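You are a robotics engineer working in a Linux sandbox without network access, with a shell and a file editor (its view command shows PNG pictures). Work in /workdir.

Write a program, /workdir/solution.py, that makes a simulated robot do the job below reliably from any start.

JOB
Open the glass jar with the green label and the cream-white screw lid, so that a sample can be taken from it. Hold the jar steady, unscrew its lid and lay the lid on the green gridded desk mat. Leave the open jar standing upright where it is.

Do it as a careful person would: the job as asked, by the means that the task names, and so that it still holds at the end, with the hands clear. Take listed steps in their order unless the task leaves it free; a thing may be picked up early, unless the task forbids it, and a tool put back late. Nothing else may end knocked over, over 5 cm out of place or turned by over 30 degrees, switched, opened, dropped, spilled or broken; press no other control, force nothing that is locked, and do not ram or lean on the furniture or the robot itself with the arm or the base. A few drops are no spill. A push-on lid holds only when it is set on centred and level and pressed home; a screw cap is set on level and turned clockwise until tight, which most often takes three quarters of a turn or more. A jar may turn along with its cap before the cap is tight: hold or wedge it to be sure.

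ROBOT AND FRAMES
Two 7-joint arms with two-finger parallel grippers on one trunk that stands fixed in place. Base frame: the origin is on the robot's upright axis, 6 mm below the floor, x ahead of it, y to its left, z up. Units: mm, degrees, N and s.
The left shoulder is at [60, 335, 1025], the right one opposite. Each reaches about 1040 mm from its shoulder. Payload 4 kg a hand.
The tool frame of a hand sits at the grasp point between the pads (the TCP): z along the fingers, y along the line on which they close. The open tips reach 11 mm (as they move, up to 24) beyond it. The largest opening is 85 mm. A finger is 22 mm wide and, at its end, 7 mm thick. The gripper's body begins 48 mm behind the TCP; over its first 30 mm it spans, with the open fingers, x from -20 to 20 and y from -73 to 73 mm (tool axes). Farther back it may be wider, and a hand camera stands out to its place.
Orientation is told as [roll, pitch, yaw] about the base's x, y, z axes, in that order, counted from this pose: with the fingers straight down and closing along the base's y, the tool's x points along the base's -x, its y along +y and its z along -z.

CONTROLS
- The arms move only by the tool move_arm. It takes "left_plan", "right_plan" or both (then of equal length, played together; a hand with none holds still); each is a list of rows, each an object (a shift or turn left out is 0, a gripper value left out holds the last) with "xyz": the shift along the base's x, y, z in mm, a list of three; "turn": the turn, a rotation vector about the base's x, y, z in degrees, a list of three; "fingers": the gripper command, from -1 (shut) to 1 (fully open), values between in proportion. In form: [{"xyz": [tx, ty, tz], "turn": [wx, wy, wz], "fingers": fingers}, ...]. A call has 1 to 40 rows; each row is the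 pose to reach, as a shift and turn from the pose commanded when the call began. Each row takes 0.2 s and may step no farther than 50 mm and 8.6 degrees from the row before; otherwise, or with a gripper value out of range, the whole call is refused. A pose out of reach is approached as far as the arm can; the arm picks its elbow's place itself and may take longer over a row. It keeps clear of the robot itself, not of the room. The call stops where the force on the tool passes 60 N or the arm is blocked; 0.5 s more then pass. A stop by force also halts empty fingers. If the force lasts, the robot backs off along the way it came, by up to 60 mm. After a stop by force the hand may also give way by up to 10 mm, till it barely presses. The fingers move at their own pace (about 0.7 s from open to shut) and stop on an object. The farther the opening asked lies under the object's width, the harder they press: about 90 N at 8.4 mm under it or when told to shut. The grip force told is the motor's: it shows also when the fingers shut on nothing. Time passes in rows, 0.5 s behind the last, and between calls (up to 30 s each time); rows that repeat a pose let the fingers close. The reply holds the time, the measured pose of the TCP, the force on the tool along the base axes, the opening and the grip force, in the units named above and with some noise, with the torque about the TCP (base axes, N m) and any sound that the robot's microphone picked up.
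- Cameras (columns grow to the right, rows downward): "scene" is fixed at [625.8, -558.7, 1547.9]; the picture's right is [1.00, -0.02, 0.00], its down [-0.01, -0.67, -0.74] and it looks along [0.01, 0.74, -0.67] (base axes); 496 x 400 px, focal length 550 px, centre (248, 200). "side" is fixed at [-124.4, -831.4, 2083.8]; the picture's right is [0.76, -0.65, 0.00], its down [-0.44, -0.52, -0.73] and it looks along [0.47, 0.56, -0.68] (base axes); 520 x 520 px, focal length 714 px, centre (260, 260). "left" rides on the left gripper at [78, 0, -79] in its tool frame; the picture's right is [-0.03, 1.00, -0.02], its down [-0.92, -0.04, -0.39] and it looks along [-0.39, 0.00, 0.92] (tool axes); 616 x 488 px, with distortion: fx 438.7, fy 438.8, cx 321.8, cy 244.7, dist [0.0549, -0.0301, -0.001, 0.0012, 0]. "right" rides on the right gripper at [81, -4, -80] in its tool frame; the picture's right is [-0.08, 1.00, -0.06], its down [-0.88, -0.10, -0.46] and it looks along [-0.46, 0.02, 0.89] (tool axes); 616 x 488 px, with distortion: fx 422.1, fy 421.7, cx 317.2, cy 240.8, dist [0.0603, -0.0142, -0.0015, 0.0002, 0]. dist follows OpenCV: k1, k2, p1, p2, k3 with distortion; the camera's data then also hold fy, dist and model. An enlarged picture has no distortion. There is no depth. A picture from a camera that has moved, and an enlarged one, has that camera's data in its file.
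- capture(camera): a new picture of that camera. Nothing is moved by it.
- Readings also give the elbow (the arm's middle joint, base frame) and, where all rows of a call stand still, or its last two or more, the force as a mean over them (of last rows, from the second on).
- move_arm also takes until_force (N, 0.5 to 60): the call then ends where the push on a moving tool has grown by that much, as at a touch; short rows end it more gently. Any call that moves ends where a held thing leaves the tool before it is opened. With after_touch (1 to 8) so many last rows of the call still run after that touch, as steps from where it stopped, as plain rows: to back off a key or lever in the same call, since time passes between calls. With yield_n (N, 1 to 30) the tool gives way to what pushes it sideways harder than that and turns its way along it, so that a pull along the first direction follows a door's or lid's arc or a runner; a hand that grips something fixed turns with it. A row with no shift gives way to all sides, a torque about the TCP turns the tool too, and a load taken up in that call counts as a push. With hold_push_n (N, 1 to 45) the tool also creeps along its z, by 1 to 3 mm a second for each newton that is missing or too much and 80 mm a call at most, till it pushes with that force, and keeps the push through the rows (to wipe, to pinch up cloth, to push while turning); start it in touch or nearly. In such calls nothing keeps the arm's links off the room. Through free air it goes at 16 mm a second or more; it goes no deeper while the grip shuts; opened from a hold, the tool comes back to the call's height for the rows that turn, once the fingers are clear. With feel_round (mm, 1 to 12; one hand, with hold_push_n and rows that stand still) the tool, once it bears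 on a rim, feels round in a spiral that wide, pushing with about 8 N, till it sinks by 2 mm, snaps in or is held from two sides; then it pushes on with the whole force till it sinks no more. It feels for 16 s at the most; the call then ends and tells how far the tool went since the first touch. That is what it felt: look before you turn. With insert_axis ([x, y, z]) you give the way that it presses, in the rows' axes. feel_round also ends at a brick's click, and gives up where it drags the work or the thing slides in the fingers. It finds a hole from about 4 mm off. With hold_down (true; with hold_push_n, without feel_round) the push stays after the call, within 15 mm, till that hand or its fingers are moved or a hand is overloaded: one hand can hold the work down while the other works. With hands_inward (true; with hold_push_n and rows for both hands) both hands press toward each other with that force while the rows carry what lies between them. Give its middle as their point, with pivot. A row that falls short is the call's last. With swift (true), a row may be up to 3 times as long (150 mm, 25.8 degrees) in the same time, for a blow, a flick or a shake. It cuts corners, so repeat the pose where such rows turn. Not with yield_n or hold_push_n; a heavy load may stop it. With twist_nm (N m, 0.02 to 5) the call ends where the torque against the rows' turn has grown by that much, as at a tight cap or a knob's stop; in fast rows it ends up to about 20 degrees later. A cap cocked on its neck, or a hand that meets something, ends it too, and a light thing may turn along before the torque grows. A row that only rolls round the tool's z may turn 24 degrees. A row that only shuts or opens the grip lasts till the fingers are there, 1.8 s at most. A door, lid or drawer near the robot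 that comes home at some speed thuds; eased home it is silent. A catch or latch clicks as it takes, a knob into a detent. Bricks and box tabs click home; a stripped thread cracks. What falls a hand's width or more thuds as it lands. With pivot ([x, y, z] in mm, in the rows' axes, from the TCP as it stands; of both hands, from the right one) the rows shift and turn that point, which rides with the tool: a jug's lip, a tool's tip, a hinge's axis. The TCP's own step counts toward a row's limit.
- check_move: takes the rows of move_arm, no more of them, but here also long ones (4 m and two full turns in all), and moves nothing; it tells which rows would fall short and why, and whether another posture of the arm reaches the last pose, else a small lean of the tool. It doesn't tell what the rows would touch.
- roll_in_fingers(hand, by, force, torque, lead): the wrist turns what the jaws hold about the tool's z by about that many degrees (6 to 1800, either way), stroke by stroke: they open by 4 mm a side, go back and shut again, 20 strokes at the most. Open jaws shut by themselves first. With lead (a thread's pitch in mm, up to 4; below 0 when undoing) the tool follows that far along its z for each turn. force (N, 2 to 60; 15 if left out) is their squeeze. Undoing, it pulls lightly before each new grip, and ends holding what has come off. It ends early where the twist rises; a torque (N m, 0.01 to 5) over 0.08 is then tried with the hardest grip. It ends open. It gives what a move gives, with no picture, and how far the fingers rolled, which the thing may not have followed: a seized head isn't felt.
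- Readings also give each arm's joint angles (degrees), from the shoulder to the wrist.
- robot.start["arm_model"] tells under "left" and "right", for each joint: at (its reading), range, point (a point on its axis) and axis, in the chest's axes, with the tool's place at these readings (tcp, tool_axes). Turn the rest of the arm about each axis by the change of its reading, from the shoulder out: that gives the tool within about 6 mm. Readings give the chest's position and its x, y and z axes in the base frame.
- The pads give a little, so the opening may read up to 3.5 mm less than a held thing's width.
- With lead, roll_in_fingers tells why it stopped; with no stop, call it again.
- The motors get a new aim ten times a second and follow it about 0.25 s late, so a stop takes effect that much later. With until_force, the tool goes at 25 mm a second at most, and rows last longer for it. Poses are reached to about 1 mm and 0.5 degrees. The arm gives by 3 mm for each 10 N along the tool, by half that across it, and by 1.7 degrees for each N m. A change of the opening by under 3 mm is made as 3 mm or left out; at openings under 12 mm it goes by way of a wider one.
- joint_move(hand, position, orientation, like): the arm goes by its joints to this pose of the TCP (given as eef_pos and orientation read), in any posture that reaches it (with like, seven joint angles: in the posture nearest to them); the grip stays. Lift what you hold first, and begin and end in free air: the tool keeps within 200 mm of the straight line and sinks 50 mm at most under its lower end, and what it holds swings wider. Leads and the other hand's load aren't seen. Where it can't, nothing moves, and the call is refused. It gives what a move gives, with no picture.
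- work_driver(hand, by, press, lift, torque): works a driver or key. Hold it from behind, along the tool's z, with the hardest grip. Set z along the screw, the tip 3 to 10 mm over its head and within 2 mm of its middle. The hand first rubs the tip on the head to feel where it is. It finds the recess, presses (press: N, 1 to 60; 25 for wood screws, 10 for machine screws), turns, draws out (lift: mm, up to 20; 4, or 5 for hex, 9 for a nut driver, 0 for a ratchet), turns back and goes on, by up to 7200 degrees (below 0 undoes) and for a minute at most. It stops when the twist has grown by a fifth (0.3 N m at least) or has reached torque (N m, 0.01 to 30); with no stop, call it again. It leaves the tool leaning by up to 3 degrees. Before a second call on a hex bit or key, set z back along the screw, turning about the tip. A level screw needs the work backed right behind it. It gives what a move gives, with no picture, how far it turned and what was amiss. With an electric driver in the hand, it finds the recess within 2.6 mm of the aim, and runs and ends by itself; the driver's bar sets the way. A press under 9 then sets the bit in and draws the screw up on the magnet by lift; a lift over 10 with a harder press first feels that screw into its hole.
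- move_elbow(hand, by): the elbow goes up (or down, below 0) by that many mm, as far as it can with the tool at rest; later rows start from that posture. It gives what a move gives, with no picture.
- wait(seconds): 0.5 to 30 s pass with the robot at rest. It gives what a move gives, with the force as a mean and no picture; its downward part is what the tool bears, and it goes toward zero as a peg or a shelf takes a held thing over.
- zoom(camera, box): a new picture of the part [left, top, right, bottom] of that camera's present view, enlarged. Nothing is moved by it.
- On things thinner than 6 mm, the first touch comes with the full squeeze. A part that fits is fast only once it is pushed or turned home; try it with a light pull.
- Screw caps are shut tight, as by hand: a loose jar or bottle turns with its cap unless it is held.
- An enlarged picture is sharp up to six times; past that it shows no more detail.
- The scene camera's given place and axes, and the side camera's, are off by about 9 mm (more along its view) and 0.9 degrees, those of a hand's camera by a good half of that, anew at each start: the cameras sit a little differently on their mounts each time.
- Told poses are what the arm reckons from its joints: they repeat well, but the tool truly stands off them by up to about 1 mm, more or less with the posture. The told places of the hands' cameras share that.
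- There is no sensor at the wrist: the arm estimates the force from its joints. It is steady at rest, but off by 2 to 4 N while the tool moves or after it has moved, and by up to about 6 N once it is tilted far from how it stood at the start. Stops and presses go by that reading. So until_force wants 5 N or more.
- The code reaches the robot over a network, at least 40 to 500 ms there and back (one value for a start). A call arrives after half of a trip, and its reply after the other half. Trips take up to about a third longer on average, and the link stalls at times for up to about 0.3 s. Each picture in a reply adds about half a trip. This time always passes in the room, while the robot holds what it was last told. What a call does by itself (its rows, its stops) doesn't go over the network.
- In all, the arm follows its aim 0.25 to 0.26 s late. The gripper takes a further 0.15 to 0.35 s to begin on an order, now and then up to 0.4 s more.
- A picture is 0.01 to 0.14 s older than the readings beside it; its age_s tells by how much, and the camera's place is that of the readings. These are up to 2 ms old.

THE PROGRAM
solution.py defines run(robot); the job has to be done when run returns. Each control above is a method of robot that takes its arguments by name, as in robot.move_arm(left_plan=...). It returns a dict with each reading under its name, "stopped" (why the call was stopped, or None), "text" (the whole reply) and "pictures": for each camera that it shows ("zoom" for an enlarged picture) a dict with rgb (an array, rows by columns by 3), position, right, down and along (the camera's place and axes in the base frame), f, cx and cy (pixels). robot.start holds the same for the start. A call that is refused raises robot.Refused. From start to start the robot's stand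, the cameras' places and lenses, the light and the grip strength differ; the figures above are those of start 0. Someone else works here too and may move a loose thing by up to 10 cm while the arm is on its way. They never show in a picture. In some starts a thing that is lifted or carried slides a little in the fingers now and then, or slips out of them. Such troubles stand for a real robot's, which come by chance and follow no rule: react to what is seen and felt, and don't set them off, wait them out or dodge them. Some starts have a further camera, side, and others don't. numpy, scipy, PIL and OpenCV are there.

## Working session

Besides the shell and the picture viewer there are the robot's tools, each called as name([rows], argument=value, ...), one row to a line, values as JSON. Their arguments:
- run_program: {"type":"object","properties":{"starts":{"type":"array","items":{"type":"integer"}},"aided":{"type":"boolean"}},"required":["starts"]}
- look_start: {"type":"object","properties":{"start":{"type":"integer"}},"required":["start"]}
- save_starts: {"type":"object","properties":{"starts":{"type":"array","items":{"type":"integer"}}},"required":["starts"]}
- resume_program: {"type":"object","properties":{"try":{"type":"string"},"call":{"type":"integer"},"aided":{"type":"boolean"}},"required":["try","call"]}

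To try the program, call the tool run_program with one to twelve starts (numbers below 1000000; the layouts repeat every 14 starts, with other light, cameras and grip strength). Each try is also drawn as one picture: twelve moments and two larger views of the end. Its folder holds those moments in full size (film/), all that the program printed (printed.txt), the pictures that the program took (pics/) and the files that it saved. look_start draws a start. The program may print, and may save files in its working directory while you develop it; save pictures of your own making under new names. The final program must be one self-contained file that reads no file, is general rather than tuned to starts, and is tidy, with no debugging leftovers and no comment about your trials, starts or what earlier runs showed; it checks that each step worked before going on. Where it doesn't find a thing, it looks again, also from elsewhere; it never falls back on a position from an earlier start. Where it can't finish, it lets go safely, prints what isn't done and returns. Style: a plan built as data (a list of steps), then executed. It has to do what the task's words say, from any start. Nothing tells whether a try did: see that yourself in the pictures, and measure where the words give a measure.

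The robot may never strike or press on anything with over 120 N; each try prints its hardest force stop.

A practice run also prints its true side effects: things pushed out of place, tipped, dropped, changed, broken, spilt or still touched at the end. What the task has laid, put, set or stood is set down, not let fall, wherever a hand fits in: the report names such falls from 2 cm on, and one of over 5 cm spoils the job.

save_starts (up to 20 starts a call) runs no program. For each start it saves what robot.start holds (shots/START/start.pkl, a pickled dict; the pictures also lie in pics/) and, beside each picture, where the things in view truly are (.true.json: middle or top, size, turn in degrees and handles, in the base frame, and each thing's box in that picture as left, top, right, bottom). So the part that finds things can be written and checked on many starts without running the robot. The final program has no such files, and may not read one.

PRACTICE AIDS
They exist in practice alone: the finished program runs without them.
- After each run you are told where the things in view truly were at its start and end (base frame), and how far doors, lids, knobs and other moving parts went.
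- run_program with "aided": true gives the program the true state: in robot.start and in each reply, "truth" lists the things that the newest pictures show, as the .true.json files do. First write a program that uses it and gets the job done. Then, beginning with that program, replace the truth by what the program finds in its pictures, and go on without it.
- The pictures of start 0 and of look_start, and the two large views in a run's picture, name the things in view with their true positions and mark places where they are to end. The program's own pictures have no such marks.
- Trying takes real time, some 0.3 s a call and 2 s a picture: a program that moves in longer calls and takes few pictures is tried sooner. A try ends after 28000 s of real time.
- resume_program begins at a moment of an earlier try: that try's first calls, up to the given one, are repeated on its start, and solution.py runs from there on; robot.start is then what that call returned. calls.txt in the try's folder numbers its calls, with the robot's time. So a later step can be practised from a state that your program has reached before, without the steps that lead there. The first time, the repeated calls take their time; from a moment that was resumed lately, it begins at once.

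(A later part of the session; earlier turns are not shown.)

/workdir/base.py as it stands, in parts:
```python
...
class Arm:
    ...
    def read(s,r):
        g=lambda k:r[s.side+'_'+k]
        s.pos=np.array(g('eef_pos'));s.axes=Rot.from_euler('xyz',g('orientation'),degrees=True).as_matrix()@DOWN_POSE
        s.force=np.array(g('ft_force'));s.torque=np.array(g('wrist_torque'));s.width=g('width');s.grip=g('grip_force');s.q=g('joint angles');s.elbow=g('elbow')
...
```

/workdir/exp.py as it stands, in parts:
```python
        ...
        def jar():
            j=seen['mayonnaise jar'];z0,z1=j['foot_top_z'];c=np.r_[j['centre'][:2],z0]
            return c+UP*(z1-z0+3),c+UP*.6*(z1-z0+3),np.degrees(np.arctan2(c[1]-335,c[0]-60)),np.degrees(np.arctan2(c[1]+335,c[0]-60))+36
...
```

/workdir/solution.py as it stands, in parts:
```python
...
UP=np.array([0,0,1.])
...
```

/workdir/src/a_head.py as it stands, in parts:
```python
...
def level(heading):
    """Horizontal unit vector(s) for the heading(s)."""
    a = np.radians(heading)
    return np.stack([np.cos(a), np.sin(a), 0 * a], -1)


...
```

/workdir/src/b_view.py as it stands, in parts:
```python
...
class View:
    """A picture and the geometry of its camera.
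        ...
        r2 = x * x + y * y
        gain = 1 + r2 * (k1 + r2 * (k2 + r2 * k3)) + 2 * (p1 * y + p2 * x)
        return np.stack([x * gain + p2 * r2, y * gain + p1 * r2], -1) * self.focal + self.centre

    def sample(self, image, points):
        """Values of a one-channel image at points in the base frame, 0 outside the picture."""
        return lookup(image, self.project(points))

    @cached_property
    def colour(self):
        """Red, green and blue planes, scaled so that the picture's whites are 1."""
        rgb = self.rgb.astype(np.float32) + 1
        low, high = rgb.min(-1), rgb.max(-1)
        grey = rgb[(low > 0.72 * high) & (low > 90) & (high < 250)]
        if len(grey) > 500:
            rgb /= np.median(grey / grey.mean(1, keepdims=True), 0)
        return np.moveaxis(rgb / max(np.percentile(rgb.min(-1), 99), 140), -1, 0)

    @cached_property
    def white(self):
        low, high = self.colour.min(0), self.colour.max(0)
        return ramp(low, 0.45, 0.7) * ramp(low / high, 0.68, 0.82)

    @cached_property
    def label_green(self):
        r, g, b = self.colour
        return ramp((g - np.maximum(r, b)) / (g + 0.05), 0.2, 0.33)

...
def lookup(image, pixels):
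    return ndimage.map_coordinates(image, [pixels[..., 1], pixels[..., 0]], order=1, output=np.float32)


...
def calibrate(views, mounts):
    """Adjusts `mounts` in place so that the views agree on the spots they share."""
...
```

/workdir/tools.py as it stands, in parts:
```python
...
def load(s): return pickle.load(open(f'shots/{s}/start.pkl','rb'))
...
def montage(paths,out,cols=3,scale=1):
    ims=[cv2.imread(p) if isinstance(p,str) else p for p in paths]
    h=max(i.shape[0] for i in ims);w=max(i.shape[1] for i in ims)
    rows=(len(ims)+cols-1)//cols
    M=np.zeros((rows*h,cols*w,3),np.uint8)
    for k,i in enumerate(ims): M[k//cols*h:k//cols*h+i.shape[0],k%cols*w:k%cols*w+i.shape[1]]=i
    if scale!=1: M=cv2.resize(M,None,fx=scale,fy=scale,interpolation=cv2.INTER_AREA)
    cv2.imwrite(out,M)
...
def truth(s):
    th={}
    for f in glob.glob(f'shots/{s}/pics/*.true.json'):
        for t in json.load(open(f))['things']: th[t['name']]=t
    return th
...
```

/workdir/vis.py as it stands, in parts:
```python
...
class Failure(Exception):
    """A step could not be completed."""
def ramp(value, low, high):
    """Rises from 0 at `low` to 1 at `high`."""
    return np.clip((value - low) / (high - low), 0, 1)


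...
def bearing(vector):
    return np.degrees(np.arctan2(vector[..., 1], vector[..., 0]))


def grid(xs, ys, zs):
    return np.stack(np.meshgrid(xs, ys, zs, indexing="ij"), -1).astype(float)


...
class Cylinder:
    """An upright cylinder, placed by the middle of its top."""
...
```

```bash
cd /workdir; python - <<'E'
from tools import *
r='runs/006_start5/pics/';q='runs/006_start13/pics/'
import glob
print(sorted(glob.glob(q+'*.png')))
montage(['start0/pics/000_scene.png','start0/pics/000_side.png',r+'016_right.png',r+'022_left.png',r+'023_right.png',r+'097_left.png'],'pics/m.png',cols=3)
for s in range(14):
    st=load(s);j=truth(s)['mayonnaise jar'];print(s,st['left_eef_pos'],st['right_eef_pos'],st['left_orientation'],j['centre'],j['size'],j['yaw'])
E
```

```text
['runs/006_start13/pics/000_left.png', 'runs/006_start13/pics/000_right.png', 'runs/006_start13/pics/000_scene.png', 'runs/006_start13/pics/000_side.png', 'runs/006_start13/pics/005_left.png', 'runs/006_start13/pics/008_right.png', 'runs/006_start13/pics/013_right.png', 'runs/006_start13/pics/014_left.png', 'runs/006_start13/pics/016_right.png', 'runs/006_start13/pics/017_left.png', 'runs/006_start13/pics/018_side.png', 'runs/006_start13/pics/022_left.png', 'runs/006_start13/pics/023_right.png', 'runs/006_start13/pics/024_side.png', 'runs/006_start13/pics/027_right.png', 'runs/006_start13/pics/028_zoom.png', 'runs/006_start13/pics/029_zoom.png', 'runs/006_start13/pics/032_left.png', 'runs/006_start13/pics/055_left.png', 'runs/006_start13/pics/078_left.png', 'runs/006_start13/pics/094_left.png', 'runs/006_start13/pics/096_right.png']
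0 [420.6, 185.5, 1129.6] [426.8, -171.9, 1094.0] [0.0, 0.0, 0.0] [859.0, -45.0, 836.0] [86.0, 86.0, 122.0] -49.0
1 [410.6, 207.5, 1086.1] [478.0, -259.5, 1055.8] [0.0, 0.0, 0.0] [767.0, -4.0, 792.0] [74.0, 74.0, 111.0] -52.0
2 [510.3, 186.9, 1045.5] [425.8, -173.9, 1086.9] [0.0, 0.0, 0.0] [700.0, -15.0, 804.0] [82.0, 82.0, 127.0] -93.0
3 [416.4, 196.2, 1097.4] [424.3, -177.5, 1116.6] [-0.1, -0.1, 0.0] [903.0, -14.0, 819.0] [85.0, 85.0, 118.0] -49.0
4 [448.0, 101.5, 1045.5] [469.7, -273.2, 1079.6] [0.0, 0.0, -0.1] [859.0, -83.0, 836.0] [86.0, 86.0, 124.0] -49.0
5 [425.9, 173.1, 1112.6] [516.7, -168.5, 1032.0] [0.0, 0.0, 0.1] [841.0, 0.0, 820.0] [75.0, 75.0, 112.0] -89.0
6 [487.9, 239.2, 1001.6] [413.8, -200.8, 1082.9] [0.0, -0.1, 0.0] [896.0, 12.0, 799.0] [74.0, 74.0, 118.0] -48.0
7 [412.8, 202.7, 1142.9] [357.2, -118.9, 1145.6] [-0.1, -0.1, 0.0] [881.0, 109.0, 904.0] [84.0, 84.0, 143.0] -41.0
8 [491.7, 231.8, 1018.4] [432.8, -155.2, 1104.7] [0.0, 0.0, 0.0] [881.0, 26.0, 822.0] [80.0, 80.0, 116.0] -45.0
9 [504.2, 202.1, 1041.1] [485.4, -244.5, 1059.3] [0.0, 0.1, 0.1] [808.0, 19.0, 836.0] [79.0, 79.0, 119.0] -84.0
10 [418.2, 191.1, 1111.4] [421.2, -184.6, 1130.2] [0.0, 0.0, 0.0] [894.0, 46.0, 839.0] [80.0, 80.0, 118.0] -41.0
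11 [510.2, 188.0, 1040.4] [436.7, -143.9, 1073.6] [0.0, 0.0, 0.1] [874.0, 38.0, 816.0] [83.0, 83.0, 120.0] -44.0
12 [344.0, 152.2, 1200.0] [334.9, -170.9, 1188.5] [0.0, 0.0, 0.0] [794.0, 10.0, 905.0] [82.0, 82.0, 136.0] -85.0
13 [430.4, 163.3, 1054.3] [507.3, -193.9, 1038.0] [0.0, -0.1, 0.0] [871.0, 43.0, 843.0] [88.0, 88.0, 123.0] -42.0
```

View /workdir/pics/m.png

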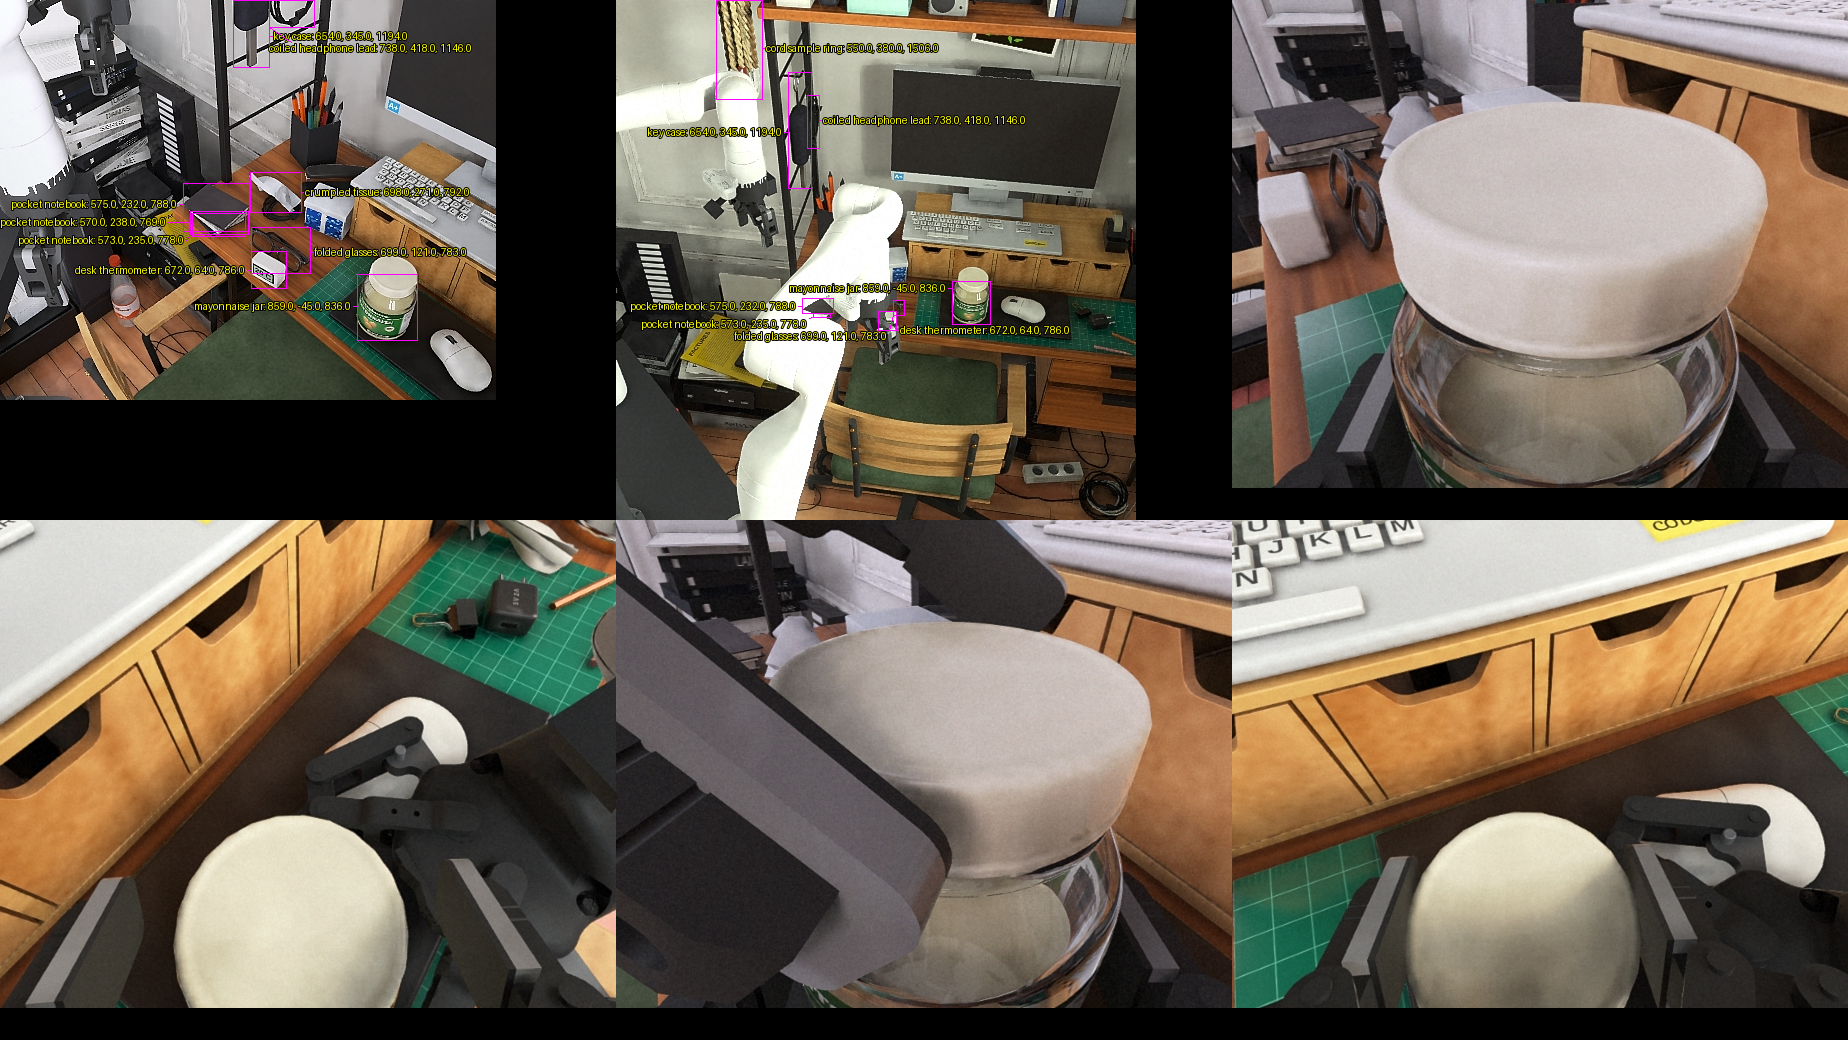

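```bash
cd /workdir; python - <<'E'
import re
s=open('src/b_view.py').read()
s=s.replace('''    @cached_property
    def features''','''    @cached_property
    def wood(self):
        r, g, b = self.colour
        return ramp((r - g) / (r + 0.15), 0.08, 0.16) * ramp((r - b) / (r + 0.15), 0.14, 0.24)

    @cached_property
    def mat_lines(self):
        fine, coarse = (ndimage.gaussian_filter(self.colour.mean(0), blur) for blur in (0.8, 2.5))
        return (fine - coarse) * (ndimage.gaussian_filter(self.mat_green, 3) > 0.7)

    @cached_property
    def features''')
open('src/b_view.py','w').write(s)
E
cat > src/d_desk.py <<'E'

# ---------------------------------------------------------------- the desk

class Desk:
    """A plan view of the desk round the jar: where the mat lies bare and where things stand."""
    CELL, HALF = 1.5, 330

    def __init__(self, views, jar):
        self.corner = np.array([jar.x, jar.y]) - self.HALF
        near = np.arange(-200, 200, 2)
        self.z = max(jar.z - jar.height + np.arange(-30, 8, 1.5),
                     key=lambda z: self.grid_agreement(views, grid(jar.x + near, jar.y + near, [z])))
        span = np.arange(0, 2 * self.HALF, self.CELL)
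        self.places = grid(self.corner[0] + span, self.corner[1] + span, [self.z])[:, :, 0]
        mat = np.array([view.sample(view.mat_green, self.places) > 0.5 for view in views])
        confirmed = ndimage.binary_opening(ndimage.binary_closing(mat.sum(0) >= 2), iterations=2)
        self.mat = ndimage.binary_closing(ndimage.binary_dilation(confirmed, iterations=25, mask=mat.any(0)))
        if self.mat.sum() * self.CELL ** 2 < 3000:
            raise Failure("the green mat was not found")
        wood = np.any([view.sample(view.wood, self.places) > 0.5 for view in views], 0)
        self.things = ndimage.binary_opening(~(self.mat | wood))
        corners = cv2.boxPoints(cv2.minAreaRect(self.places[confirmed][:, :2].astype(np.float32)))
        long_side = max(np.diff(corners, axis=0), key=np.linalg.norm)
        self.rightward = (bearing(long_side) + 160) % 180 - 160  # heading along the desk's front edge

    @staticmethod
    def grid_agreement(views, places):
        lines = [view.sample(view.mat_lines, places) for view in views]
        return sum((a * b).sum() for a, b in itertools.combinations(lines, 2))

    def at(self, plan, points):
        return lookup(plan, (points[..., 1::-1] - self.corner[::-1]) / self.CELL)

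E
cat src/[a-d]_*.py > vis.py
cat > t3.py <<'E'
from vis import *
import tools,pickle,time,glob,os
np.set_printoptions(suppress=True,precision=1,linewidth=200)
C=pickle.load(open('cal.pkl','rb'));ims=[]
for s in C:
    D=pickle.load(open(f'runs/007_start{s}/d.pkl','rb'));tr=D[-1]['truth'];j=tr['mayonnaise jar'];l=tr['lid'];T=np.r_[j['centre'][:2],l['foot_top_z'][1]]
    M=C[s].reshape(2,6)
    V={d['side'][0]+d['tag']:View(d['pic'],M[int(d['side']=='right')],d['axes']) for d in D}
    W=[V[k] for k in('lv1','lv2','rv1')];t=time.time()
    d=Desk(W,Cylinder(*T,40,j['size'][2]));m=tr['gridded desk mat']
    print(s,d.z-m['foot_top_z'][1],d.rightward-m['yaw'],time.time()-t)
    v=W[1];im=np.stack([v.sample(v.rgb[...,k],d.places) for k in(2,1,0)],-1).astype(np.uint8)
    o=im.copy();o[d.things]=o[d.things]*.4+[0,0,150];o[d.mat]=o[d.mat]*.4+[0,150,0]
    ims+=[im[::-1,::-1],o[::-1,::-1]]
tools.montage(ims,'pics/m.png',cols=4)
E
python t3.py
```

```text
20 3.0 -0.012786865 0.6387825012207031
21 0.5 -0.6335373 0.6698076725006104
24 0.5 -0.6335373 0.6513063907623291
26 2.5 -0.60128784 0.5873739719390869
29 0.5 0.52253723 0.5889158248901367
30 0.5 -0.57632446 0.6138181686401367
31 -1.0 2.066681 0.6031556129455566
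32 -1.5 2.5121384 0.5928795337677002
```

View /workdir/pics/m.png

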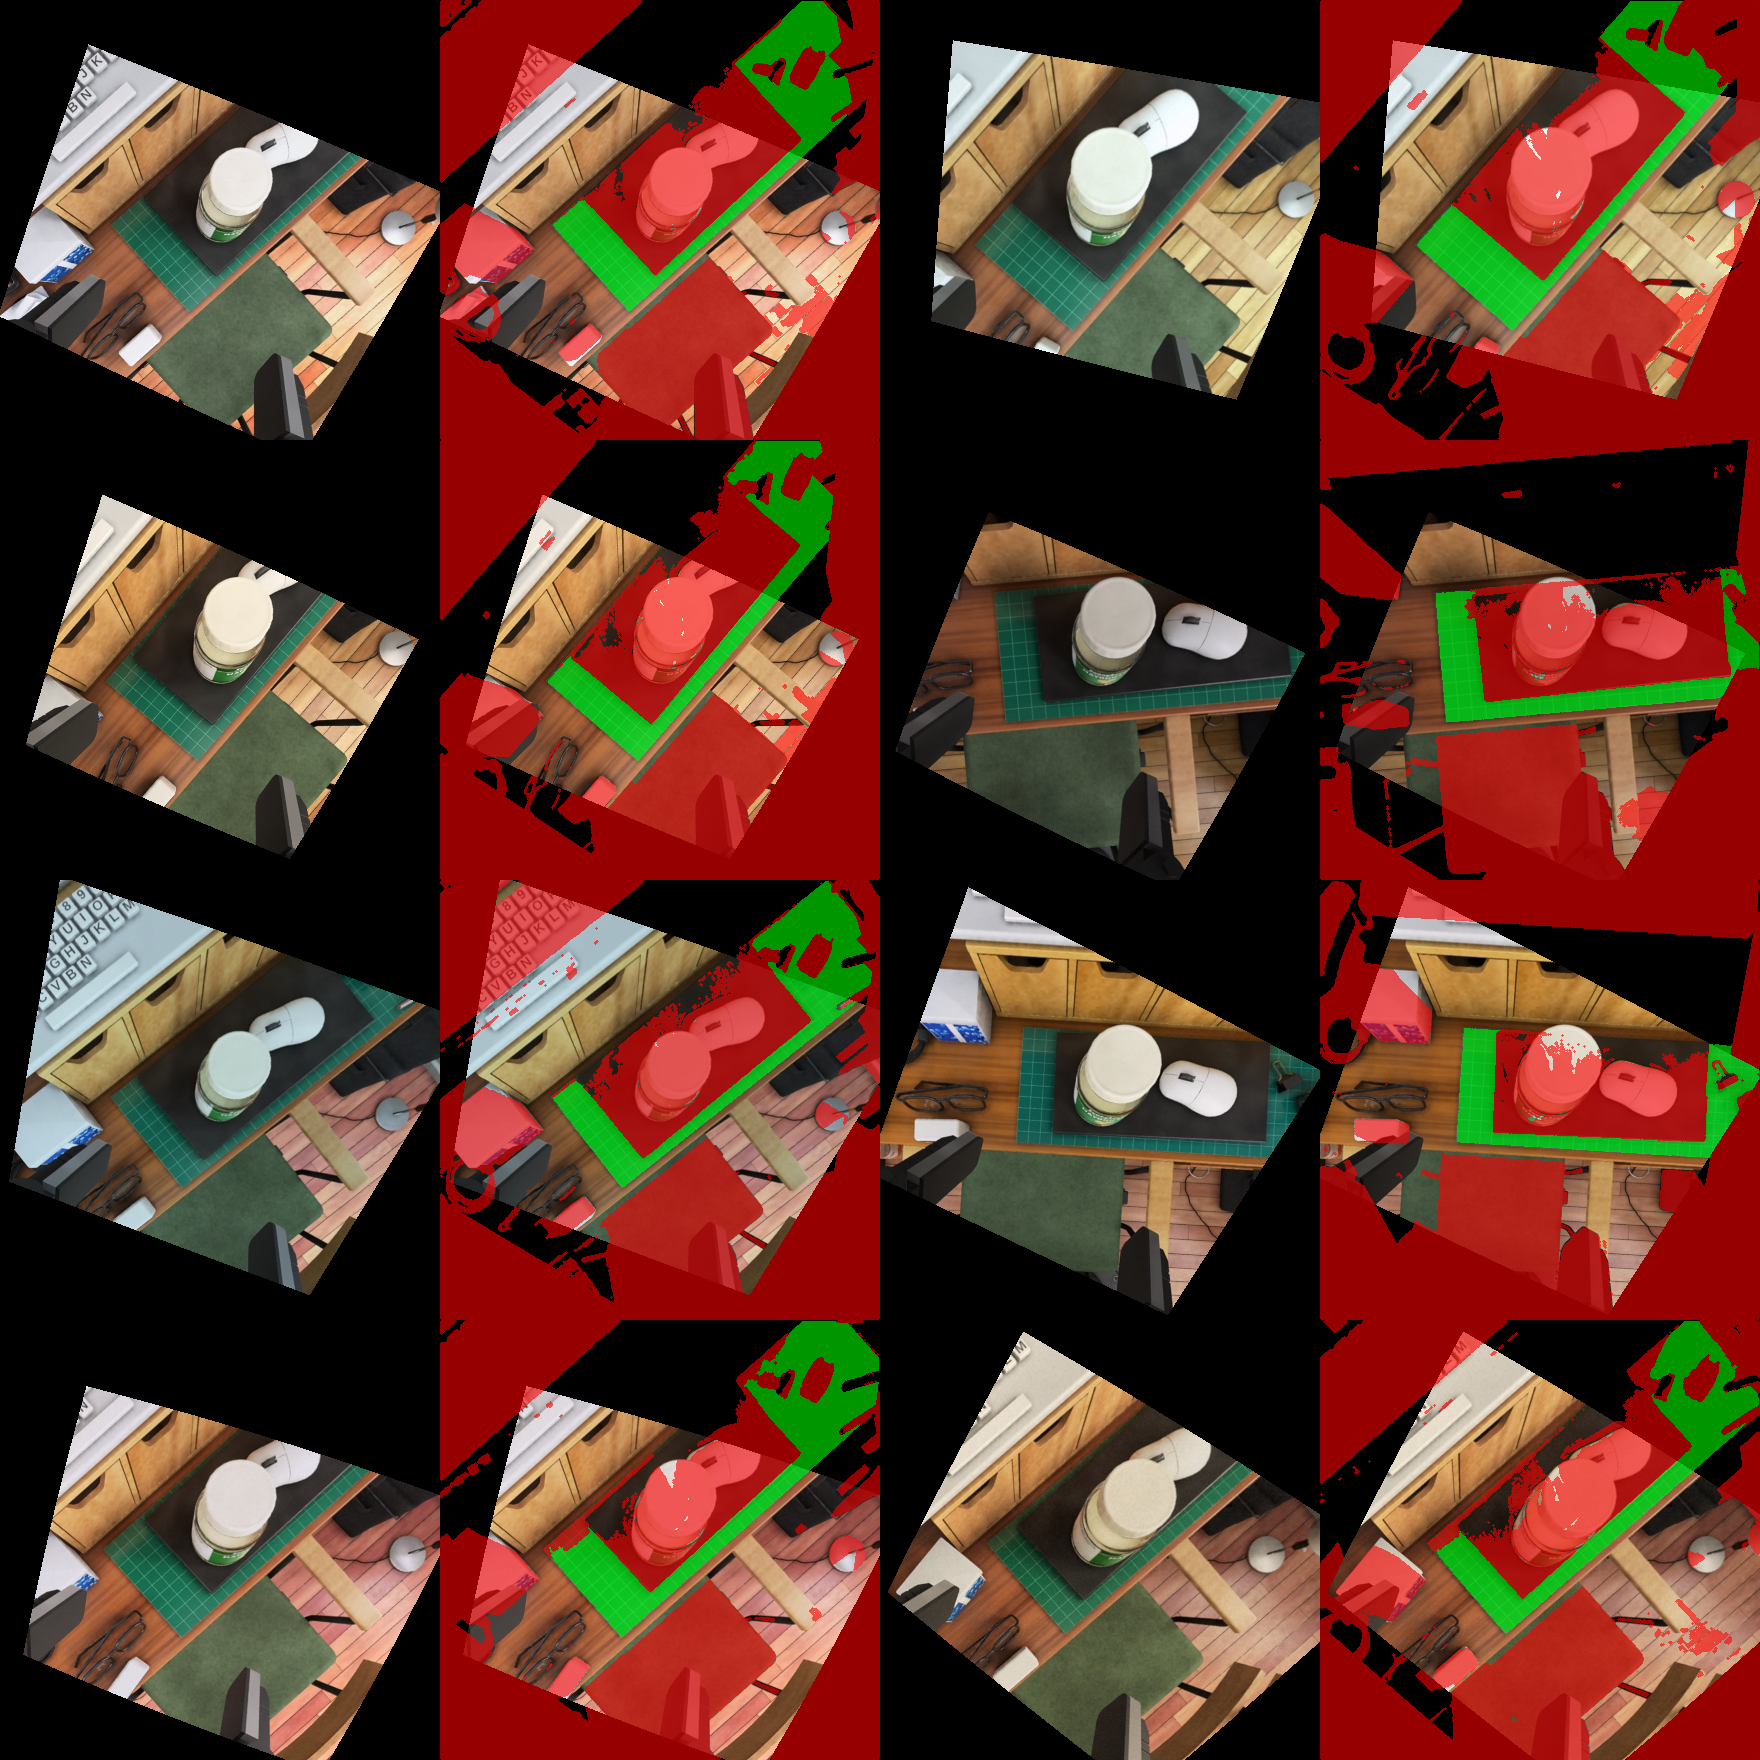

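```bash
cd /workdir; cat > src/d_desk.py <<'E'

# ---------------------------------------------------------------- the desk

class Desk:
    """A plan view of the desk round the jar: where the mat lies bare and where things stand."""
    CELL, HALF = 1.5, 330

    def __init__(self, views, jar):
        near = np.arange(-200, 200, 2)
        self.z = max(jar.z - jar.height + np.arange(-30, 8, 1.5),
                     key=lambda z: self.grid_agreement(views, grid(jar.x + near, jar.y + near, [z])))
        self.corner = jar.top[:2] - self.HALF
        span = np.arange(0, 2 * self.HALF, self.CELL)
        self.places = grid(self.corner[0] + span, self.corner[1] + span, [self.z])[:, :, 0]

        green = np.array([view.sample(view.mat_green, self.places) > 0.5 for view in views])
        sure = ndimage.binary_opening(ndimage.binary_closing(green.sum(0) >= 2), iterations=2)
        if sure.sum() * self.CELL ** 2 < 3000:
            raise Failure("the green mat was not found")
        self.mat = ndimage.binary_closing(ndimage.binary_dilation(sure, iterations=25, mask=green.any(0)))

        # Heading of the mat's long side, from left to right.
        slope = np.gradient(ndimage.gaussian_filter(sure.astype(float), 3))
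        side = np.degrees(np.angle(((slope[0] + 1j * slope[1]) ** 4).sum())) / 4
        side = max(side, side + 90, key=lambda heading: np.std(self.places[sure] @ level(heading)))
        self.rightward = (side + 160) % 180 - 160

        along = self.places @ level(np.array([side, side + 90])).T
        low, high = np.percentile(along[sure], [0.5, 99.5], axis=0)
        covered = ((along > low + 4) & (along < high - 4)).all(-1) & ~self.mat
        wood = np.mean([view.sample(view.wood, self.places) for view in views], 0)
        self.clutter = np.where(covered, 1, (1 - wood) * ~ndimage.binary_dilation(self.mat, iterations=3))
        self.room = self.CELL * (ndimage.distance_transform_edt(~ndimage.binary_opening(self.clutter > 0.6)) - 0.5)

    @staticmethod
    def grid_agreement(views, places):
        lines = [view.sample(view.mat_lines, places) for view in views]
        return sum((a * b).sum() for a, b in itertools.combinations(lines, 2))

    def at(self, plan, points):
        return lookup(plan, (points[..., 1::-1] - self.corner[::-1]) / self.CELL)

    def share_on_mat(self, radius):
        """For each place, the share of a disc there that lies on bare mat."""
        offsets = np.arange(-(radius // self.CELL), radius // self.CELL + 1) * self.CELL
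        disc = np.hypot(*np.meshgrid(offsets, offsets)) <= radius
        return cv2.filter2D(self.mat.astype(np.float32), -1, disc / disc.sum())

    def crowding(self, hand):
        """A cost for hand points that hang low over things, whose heights are not known."""
        lowness = ramp(hand[:, 2] - self.z, 75, 35) ** 2
        return (lowness * (self.at(self.clutter, hand) + 0.1 * (1 - self.at(self.mat, hand)))).sum()

E
cat > src/e_arm.py <<'E'

# ---------------------------------------------------------------- the arms

OPEN = 85.0           # widest opening
HAND_LENGTH = 310.0   # wrist to grasp point
WRIST_REACH = 721.0   # shoulder to wrist, with the elbow still a little bent


def tool_axes(heading, dip, roll=180):
    """Fingers pointing along `heading`, `dip` below the horizontal; the default roll puts the camera on top."""
    aim = Rotation.from_euler("ZY", [heading, dip - 90], degrees=True).as_matrix()
    return aim @ FINGERS_DOWN @ Rotation.from_euler("z", roll, degrees=True).as_matrix()


def tip_length(opening):
    """How far the fingertips reach beyond the grasp point."""
    return 11 + 0.37 * (OPEN - opening)


def box_points(*sides):
    return grid(*[np.linspace(a, b, int(abs(b - a) / 6) + 2) for a, b in sides]).reshape(-1, 3)


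class Arm:
    """One arm with its gripper and camera. A pose is a pair of grasp point and tool axes."""

    def __init__(self, robot, side, readings, mount):
        self.robot, self.side, self.readings, self.mount = robot, side, readings, mount
        self.outward = 1 if side == "left" else -1
        self.shoulder = np.array([60.0, 335.0 * self.outward, 1025.0])
        self.point, self.axes = self.measured()
        self.camera = (self.look().told_position - self.point) @ self.axes

    def measured(self):
        turn = Rotation.from_euler("xyz", self.readings[f"{self.side}_orientation"], degrees=True)
        return np.array(self.readings[f"{self.side}_eef_pos"], float), turn.as_matrix() @ FINGERS_DOWN

    @property
    def opening(self):
        return self.readings[f"{self.side}_width"]

    @property
    def force(self):
        return np.array(self.readings[f"{self.side}_ft_force"], float)

    def look(self):
        picture = self.robot.capture(camera=self.side)["pictures"][self.side]
        return View(picture, self.mount, self.measured()[1])

    def heading_to(self, point):
        return bearing(point - self.shoulder)

    def reaches(self, point, axes):
        return np.linalg.norm(point - HAND_LENGTH * axes[:, 2] - self.shoulder) <= WRIST_REACH

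    def shape(self, opening):
        """Points that fill the hand, in tool axes."""
        half, tip = opening / 2, tip_length(opening)
        finger = np.vstack([box_points((-11, 11), (half, half + 7), (tip - 8, tip)),
                            box_points((-11, 11), (half, half + 13), (tip - 37, tip - 8)),
                            box_points((-14, 14), (half, half + 31), (tip - 54, tip - 42)),
                            box_points((-14, 14), (50, max(68, half + 27)), (-90, tip - 54)),
                            box_points((-19, 19), (13, half + 12), (-75, tip - 38))])
        return np.vstack([finger, finger * [1, -1, 1],
                          box_points((-15, 15), (-42, 42), (-98, -48)),                     # palm
                          box_points((-34, 34), (-34, 34), (-200, -98)),                    # body
                          box_points((-55, -30), (-20, 20), (-118, -82)),                   # connector
                          box_points((30, 78), (-46, 46), (-165, -138)),                    # bracket
                          box_points((-16, 18), (-13, 13), (-32, -1)) + self.camera])

    def command(self, rows, **options):
        """Plays the rows; tells whether they ran to their end."""
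        reply = self.robot.move_arm(**{f"{self.side}_plan": rows}, **options)
        self.readings.update(reply)
        if reply["stopped"] or any(f"{self.side} hand out of reach" in key for key in reply):
            self.point, self.axes = self.measured()
            return False
        return True

    def try_move(self, *poses, pace=30, turn_pace=7, **options):
        """Goes in straight lines through the poses; tells whether it arrived."""
        path = [(self.point, self.axes)]
        for point, axes in poses:
            start, start_axes = path[-1]
            turn = Rotation.from_matrix(axes @ start_axes.T).as_rotvec(degrees=True)
            count = int(max(np.linalg.norm(point - start) / pace, np.linalg.norm(turn) / turn_pace)) + 1
            path += [(start + (point - start) * t, Rotation.from_rotvec(turn * t, degrees=True).as_matrix() @ start_axes)
                     for t in np.arange(1, count + 1) / count]
        for first in range(1, len(path), 40):
            part = path[first:first + 40]
            rows = [{"xyz": (point - self.point).tolist(),
                     "turn": Rotation.from_matrix(axes @ self.axes.T).as_rotvec(degrees=True).tolist()}
                    for point, axes in part]
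            if not self.command(rows, **options):
                return False
            self.point, self.axes = part[-1]
        return True

    def move(self, *poses, **options):
        if not self.try_move(*poses, **options) and np.linalg.norm(self.point - poses[-1][0]) > 3:
            raise Failure(f"the {self.side} hand could not get to its place")

    def shift(self, by, **options):
        return self.try_move((self.point + by, self.axes), **options)

    def settle(self):
        """Takes out what the free hand stands off its commanded place."""
        error = self.point - self.measured()[0]
        if 0.7 < np.linalg.norm(error) < 30:
            self.command([{"xyz": error.tolist()}])

    def grip(self, opening):
        self.command([{"fingers": float(np.clip(2 * opening / OPEN - 1, -1, 1))}])

E
cat > src/f_job.py <<'E'

# ---------------------------------------------------------------- the job

HOLD_DIP = 12        # the holding hand comes in nearly level, which keeps its camera off the lid
GUARD = 12           # push at which an approach is broken off
TOUCH = 6            # push that tells that the lid is down, or still on its thread
LIFT = 24            # takes the lid clear of the jar's neck


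class Job:
    def __init__(self, robot):
        self.robot = robot
        self.mounts = np.zeros((2, 6))
        readings = dict(robot.start)
        self.turner = Arm(robot, "left", readings, self.mounts[0])
        self.holder = Arm(robot, "right", readings, self.mounts[1])
        self.arms = self.turner, self.holder
        self.clear_height = np.clip(max(arm.point[2] for arm in self.arms), 1100, 1180)
        self.views = []
        self.lid = self.jar = self.desk = None
        self.held_width = None  # of the jar, while it is held

    # Looking

    def look(self, *arms):
        views = [arm.look() for arm in arms]
        self.views += views
        return views

    def room_views(self):
        return [View(self.robot.capture(camera="scene")["pictures"]["scene"])]

    def lookout(self, arm, heading=0, dip=65, roll=0):
        return np.array([540, 150 * arm.outward, self.clear_height]), tool_axes(heading, dip, roll)

    def slant_view(self, arm, swing, dip, distance):
        axes = tool_axes(arm.heading_to(self.jar.top) + swing, dip)
        return self.jar.top - distance * axes[:, 2], axes

    def overview(self):
        heading = self.turner.heading_to(self.jar.top)
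        return self.jar.top - 140 * level(heading) + 120 * UP, tool_axes(heading, 55)

    def find_jar(self):
        """Finds the jar roughly, from high over the desk."""
        places = grid(np.arange(450, 1150, 8), np.arange(-500, 500, 8), np.arange(720, 1120, 8))
        self.look(*self.arms)
        for heading, dip in (0, 62), (-20, 55), (20, 55):
            for arm in self.arms:
                arm.move(self.lookout(arm, heading - 8 * arm.outward, dip))
            top, votes = search(self.look(*self.arms) + self.room_views(), places, jar_likeness, 35, slack=2)
            if votes > 1.4:
                self.lid, self.jar = Cylinder(*top, 35, 17), Cylinder(*top, 41, 130)
                return
        raise Failure("no jar with a green label and a white lid was seen")

    def turn_cameras_up(self):
        """Rolls both hands half round, with pictures on the way for the calibration."""
        for arm in self.arms:
            for roll in 60, 120, 180:
                arm.move(self.lookout(arm, roll=-roll * arm.outward), turn_pace=8.4)
                self.look(arm)

    def measure(self):
        """Measures lid, jar and desk from close by."""
        for swing in 0, 8, -8:
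            close = []
            for arm, pose in ((self.turner, self.slant_view(self.turner, 15 - swing, 42, 200)),
                              (self.turner, self.overview()),
                              (self.holder, self.slant_view(self.holder, 25 + swing, 35, 180))):
                arm.move(pose)
                close += self.look(arm)
            calibrate(self.views, self.mounts)
            around = np.arange(-140, 141, 4)
            top, votes = search(close, self.lid.top + grid(around, around, around[20:-20]), jar_likeness, 35, slack=1)
            lid, support = fit_outline(close, Cylinder(*top, 35, 17), lid_outline, x=9, y=9, z=12, radius=6, height=4)
            if votes > 1.4:
                self.lid, self.jar = lid, replace(lid, radius=1.17 * lid.radius, height=130)
                if support > 0.7:
                    self.jar, _ = fit_outline(close, self.jar, body_outline, radius=4, height=30)
                    self.desk = Desk(close, self.jar)
                    return
        raise Failure("the jar could not be measured")

    def follow_jar(self):
        """Looks whether the jar still stands where it stood; returns by how much it has moved."""
        views, around = self.look(*self.arms), np.arange(-150, 151, 3)
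        lid, support = fit_outline(views, self.lid, lid_outline, x=5, y=5)
        if support < 0.65:
            top, votes = search(views, self.lid.top + grid(around, around, [0]), jar_likeness, lid.radius, slack=1)
            lid, support = fit_outline(views, replace(lid, x=top[0], y=top[1]), lid_outline, x=12, y=12)
            if votes < 0.6 or support < 0.55:
                raise Failure("the jar has gone from view")
        moved = np.linalg.norm(lid.top - self.lid.top)
        self.lid, self.jar = lid, replace(self.jar, x=lid.x, y=lid.y)
        return moved

    # Holding the jar

    def hold_pose(self, back=0, up=0):
        """Round the glass, from as far to the right as the arm reaches, which leaves room for the other hand.

        A jar wider than the hand opens is taken between the fingertips, just short of its middle.
        """
        radius = self.jar.radius
        short = (tip_length(min(2 * radius, OPEN)) - np.interp(radius, [41, 42], [5, 1])
                 + np.sqrt(max(radius ** 2 - 42 ** 2, 0)))
        middle = self.jar.top - 0.4 * self.jar.height * UP
        for heading in self.holder.heading_to(middle) + np.arange(39, -1, -1):
            point, axes = middle - short * level(heading), tool_axes(heading, HOLD_DIP)
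            if self.holder.reaches(point, axes):
                return point - back * level(heading) + up * UP, axes
        raise Failure("the jar is out of reach")

    def hold_jar(self):
        arm = self.holder
        arm.move(self.hold_pose(back=130, up=100))
        for _ in range(4):
            self.follow_jar()
            arm.move(self.hold_pose(back=130, up=100), self.hold_pose(back=60, up=35))
            if self.follow_jar() < 8:
                break
            self.back_off(arm, 60, 100)
        else:
            raise Failure("the jar does not stay in one place")
        arm.move(self.hold_pose(back=30), until_force=GUARD)
        arm.settle()
        arm.try_move(self.hold_pose(), pace=4, until_force=TOUCH)
        arm.grip(0)
        if not -12 < arm.opening - 2 * self.jar.radius < 4:
            self.release_jar()
            raise Failure("the hand did not close on the jar")
        self.held_width = arm.opening

    @staticmethod
    def back_off(arm, back, up):
        backward = -level(bearing(arm.axes[:, 2]))
        arm.try_move((arm.point + 30 * backward, arm.axes), (arm.point + back * backward + up * UP, arm.axes), pace=15)

    def release_jar(self):
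        self.holder.grip(OPEN)
        self.held_width = None
        self.back_off(self.holder, 120, 110)

    # Unscrewing

    @property
    def lid_opening(self):
        return min(2 * self.lid.radius + 11, OPEN)

    def holds_lid(self):
        return abs(self.turner.opening - 2 * self.lid.radius + 1) < 5

    def lid_pose(self, lid, heading, dip, tips_above):
        """Pads on both sides of the lid, their lowest corners `tips_above` its lower edge."""
        sine, cosine = np.sin(np.radians(dip)), np.cos(np.radians(dip))
        height = tip_length(2 * lid.radius) * sine + 11 * cosine + tips_above - lid.height
        return lid.top + height * UP - 3 * level(heading), tool_axes(heading, dip)

    def free_headings(self, dip, rise):
        """Headings at which the lid on the jar can be taken and raised, clear of the other hand and the desk's back."""
        point, axes = self.holder.measured()
        other = cKDTree(point + self.holder.shape(self.holder.opening) @ axes.T)
        hand, straight = self.turner.shape(self.lid_opening), self.turner.heading_to(self.lid.top)
        headings = []
        for heading in np.arange(max(self.desk.rightward - 3, straight - 35), straight + 25):
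            point, axes = self.lid_pose(self.lid, heading, dip, 0)
            points = [point + height * UP for height in np.linspace(0, rise, 3)]
            if any(other.query(p + hand @ axes.T, distance_upper_bound=4)[0].min() < 4 for p in points):
                break
            if all(self.turner.reaches(p, axes) for p in points):
                headings.append(heading)
        return headings

    def refit_lid(self):
        lid, support = fit_outline(self.look(*self.arms), self.lid, lid_outline, x=7, y=7, z=5)
        if support < 0.45:
            raise Failure("the lid is not where it should be")
        self.lid, self.jar = lid, replace(self.jar, x=lid.x, y=lid.y)

    def grip_lid(self):
        self.turner.settle()
        self.turner.grip(0)
        if not self.holds_lid():
            self.turner.grip(self.lid_opening)
            raise Failure("the hand did not close on the lid")

    def lid_gives(self):
        """Pulls lightly on the lid: on its thread it holds the hand back."""
        arm, pull = self.turner, 6
        before = arm.measured()[0][2]
        arm.shift(pull * UP, pace=3)
        followed = arm.measured()[0][2] - before
        arm.shift(-pull * UP, pace=3)
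        return followed > 0.68 * pull

    def unscrew_lid(self):
        arm = self.turner
        dip, headings = max(((dip, self.free_headings(dip, 12)) for dip in (30, 25, 20)),
                            key=lambda option: min(len(option[1]), 40) + 0.3 * option[0])
        if len(headings) < 8:
            raise Failure("there is no room to turn the lid")
        first, last = max(headings[0], headings[-1] - 45), headings[-1]
        point, axes = self.lid_pose(self.lid, first, dip, 0)
        arm.move((point + 100 * UP, tool_axes(last, 40)), (point + 40 * UP, axes), pace=20)
        self.refit_lid()
        arm.grip(self.lid_opening)
        arm.move(self.lid_pose(self.lid, first, dip, 30), self.lid_pose(self.lid, first, dip, 0), until_force=GUARD)
        for _ in range(int(1100 / (last - first))):
            self.grip_lid()
            self.lid.z += 0.014 * (last - first)
            arm.move(self.lid_pose(self.lid, last, dip, 0), turn_pace=4)
            gives = self.lid_gives()
            arm.grip(self.lid_opening)
            arm.move(self.lid_pose(self.lid, first, dip, 0))
            if gives and self.lift_lid():
                return
        raise Failure("the lid does not come off")

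    def lift_lid(self):
        """Takes the loose lid as steeply as the arm can, so that the hand will clear the desk, and lifts it."""
        arm, turning = self.turner, (self.turner.point, self.turner.axes)
        self.refit_lid()
        for dip in range(60, 19, -2):
            headings = self.free_headings(dip, LIFT + 4)
            if headings:
                break
        else:
            raise Failure("there is no room to lift the lid")
        pose = self.lid_pose(self.lid, headings[-min(len(headings), 4)], dip, 2.5)
        arm.move(pose, turn_pace=5)
        self.grip_lid()
        if arm.shift(LIFT * UP, pace=2, until_force=TOUCH + 2):
            self.lid.z += LIFT
            return True
        arm.move(pose, pace=3)
        arm.grip(self.lid_opening)
        arm.move(turning)
        return False

    # Laying the lid down

    def choose_spot(self):
        """The pose that puts most of the held lid on bare mat, with the hand clear of the things nearby."""
        arm, desk, lid = self.turner, self.desk, self.lid
        share = desk.share_on_mat(lid.radius) * (desk.room > lid.radius + 2)
        worth = share + 0.002 * np.minimum(desk.room - lid.radius, 10)
        peaks = (share > 0.55) & (worth > ndimage.maximum_filter(worth, 5) - 0.002)
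        hand, best = arm.shape(self.lid_opening), (-np.inf, None, None)
        for heading in np.arange(desk.rightward - 3, desk.rightward + 70, 6):
            turn = Rotation.from_euler("z", heading - bearing(arm.axes[:, 2]), degrees=True).as_matrix()
            axes, offset = turn @ arm.axes, turn @ (arm.point - lid.top) + lid.height * UP
            for place, value in zip(desk.places[peaks], worth[peaks]):
                if not arm.reaches(place + offset, axes):
                    continue
                points = place + offset + hand @ axes.T
                value -= 0.002 * desk.crowding(points) + 0.0005 * abs(heading - arm.heading_to(place))
                if value > best[0] and self.clears_jar(points):
                    best = value, place, (place + offset, axes)
        if best[1] is None:
            raise Failure("there is no free spot on the mat within reach")
        return best[1:]

    def clears_jar(self, points):
        beside = points[points[:, 2] < self.jar.z + 8] - self.jar.top
        return (np.hypot(beside[:, 0], beside[:, 1]) > self.jar.radius + 6).all()

    def carry_lid(self):
        """Takes the lid off over the spot."""
        arm = self.turner
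        self.spot, self.down = self.choose_spot()
        point, axes = self.down
        arm.move((np.r_[point[:2], arm.point[2]], axes), pace=15, turn_pace=5)

    def lay_lid(self):
        arm = self.turner
        point, axes = self.down
        arm.move((point + 30 * UP, axes), until_force=GUARD)
        arm.settle()
        expected = replace(self.lid, x=self.spot[0], y=self.spot[1], z=self.spot[2] + self.lid.height + 30)
        seen, support = fit_outline(self.look(*self.arms), expected, lid_outline, x=6, y=6, z=6)
        if support > 0.45:
            point = point + expected.top - seen.top
        arm.move((point + 8 * UP, axes), pace=4, until_force=TOUCH)
        if arm.try_move((point - 10 * UP, axes), pace=1, until_force=TOUCH):
            raise Failure("the lid met no mat")
        arm.grip(self.lid_opening)
        arm.shift(50 * UP, pace=10)
        self.lid = replace(expected, z=expected.z - 30)

    def check(self):
        self.turner.move((self.turner.point + 60 * UP - 30 * level(bearing(self.turner.axes[:, 2])), self.turner.axes), self.overview())
        views = self.look(*self.arms)
        self.lid, support = fit_outline(views, self.lid, lid_outline, x=8, y=8, z=8)
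        self.jar, support = fit_outline(views, self.jar, body_outline, x=8, y=8)


PLAN = [
    ("find the jar", Job.find_jar),
    ("turn the hand cameras up", Job.turn_cameras_up),
    ("measure the jar and the mat", Job.measure),
    ("hold the jar steady", Job.hold_jar),
    ("unscrew the lid", Job.unscrew_lid),
    ("carry the lid aside", Job.carry_lid),
    ("let go of the jar", Job.release_jar),
    ("lay the lid on the mat", Job.lay_lid),
    ("check", Job.check),
]


def run(robot):
    job = Job(robot)
    for number, (_, action) in enumerate(PLAN):
        try:
            action(job)
        except (Failure, robot.Refused) as trouble:
            print(f"Stopped: {trouble}. Not done: {', '.join(name for name, _ in PLAN[number:])}.")
            return
    print("Done: the jar stands open and its lid lies on the mat.")
E
cat > src/z_debug.py <<'E'

# ======== development only
import pickle, traceback
np.set_printoptions(suppress=True, precision=1, linewidth=250)
_LOG=[];_T={};_JOB=[];_N=[0]
def _log(*a): _LOG.append(' '.join(str(x) for x in a))
def _tr(n):
    t=_T.get(n)
    return None if t is None else (np.r_[t['centre'][:2],t['foot_top_z'][1]],t['size'],t['yaw'],t['tilt'])
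class _Spy:
    def __init__(s,r): s.r=r;s.start=r.start;s.Refused=r.Refused
    def __getattr__(s,n):
        def f(**k):
            r=getattr(s.r,n)(**k);_N[0]+=1
            if r.get('pictures'):
                for t in r.get('truth') or []: _T[t['name']]=t
            if n=='move_arm':
                a='left' if 'left_plan' in k else 'right';o='left' if a=='right' else 'right';rows=k[a+'_plan'];g=lambda q:np.array(r[a+'_'+q])
                ex={q:v for q,v in r.items() if not q.startswith(('left_','right_','chest','left joints','right joints')) and q not in('text','truth','pictures','t','stops so far') and v}
                _log(f"#{_N[0]} {r['t']:.1f} {a[0]} n{len(rows)}",'grip %.0f'%((rows[-1]['fingers']+1)*42.5) if 'fingers' in rows[-1] else np.array(rows[-1]['xyz']),'p',g('eef_pos'),'F',g('ft_force'),'Tz',g('wrist_torque')[2],'w',g('width'),'q',g('joint angles').round().astype(int),'|oF',np.array(r[o+'_ft_force']),'ow',r[o+'_width'],ex or '')
            return r
        return f
_fit=fit_outline
def fit_outline(views,shape,outline,**free):
    s,q=_fit(views,shape,outline,**free);t=_tr('lid' if outline is lid_outline else 'mayonnaise jar')
    _log(f'  FIT#{_N[0]}',outline.__name__,list(free),s.top,np.array([2*s.radius,s.height]),'moved',s.top-shape.top,'q %.2f'%q,*(('err',s.top-t[0],*t[1:]) if t else ()));return s,q
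_search=search
def search(*a,**k):
    p,v=_search(*a,**k);_log('  SEARCH',p,'%.2f'%v);return p,v
_init=Job.__init__
def _i(s,r): _JOB.append(s);_init(s,r)
Job.__init__=_i
def _wrap(name):
    f=getattr(Job,name)
    def g(s,*a,**k):
        r=f(s,*a,**k)
        if name=='free_headings':
            if r:_log('  HEAD',a,round(r[0]),round(r[-1]))
        elif name=='choose_spot': _log('  SPOT',r[0],'heading %.0f'%bearing(r[1][1][:,2]),'desk %.1f'%s.desk.rightward,'share',s.desk.at(s.desk.share_on_mat(s.lid.radius),r[0][None])*100,_tr('gridded desk mat'))
        else: _log('  '+name,r)
        return r
    setattr(Job,name,g)
for _n in('free_headings','choose_spot','lid_gives'): _wrap(_n)
_run=run
def run(robot):
    try: _run(_Spy(robot))
    except Exception: print(traceback.format_exc()[-900:])
    j=_JOB[0];_log('mounts',j.mounts.ravel().round(2).tolist())
    open('log.txt','w').write('\n'.join(_LOG)+'\n')
    pickle.dump(dict(mounts=j.mounts,truth=_T,views=[dict(rgb=v.rgb,position=v.told_position,right=v.told_axes[:,0],down=v.told_axes[:,1],along=v.told_axes[:,2],f=v.focal[0],fy=v.focal[1],cx=v.centre[0]+.5,cy=v.centre[1]+.5,dist=v.distortion,tool=v.tool,arm=int(np.shares_memory(v.mount,j.mounts[1]))) for v in j.views]),open('d.pkl','wb'))
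E
cat > mk.sh <<'E'
cd /workdir; cat src/[a-y]_*.py > final.py; cat final.py src/z_debug.py > solution.py; python -c "import solution"
E
sh mk.sh; df -h . | tail -1
```

```text
/dev/vda        252G  1.8G   80G   3% /
```

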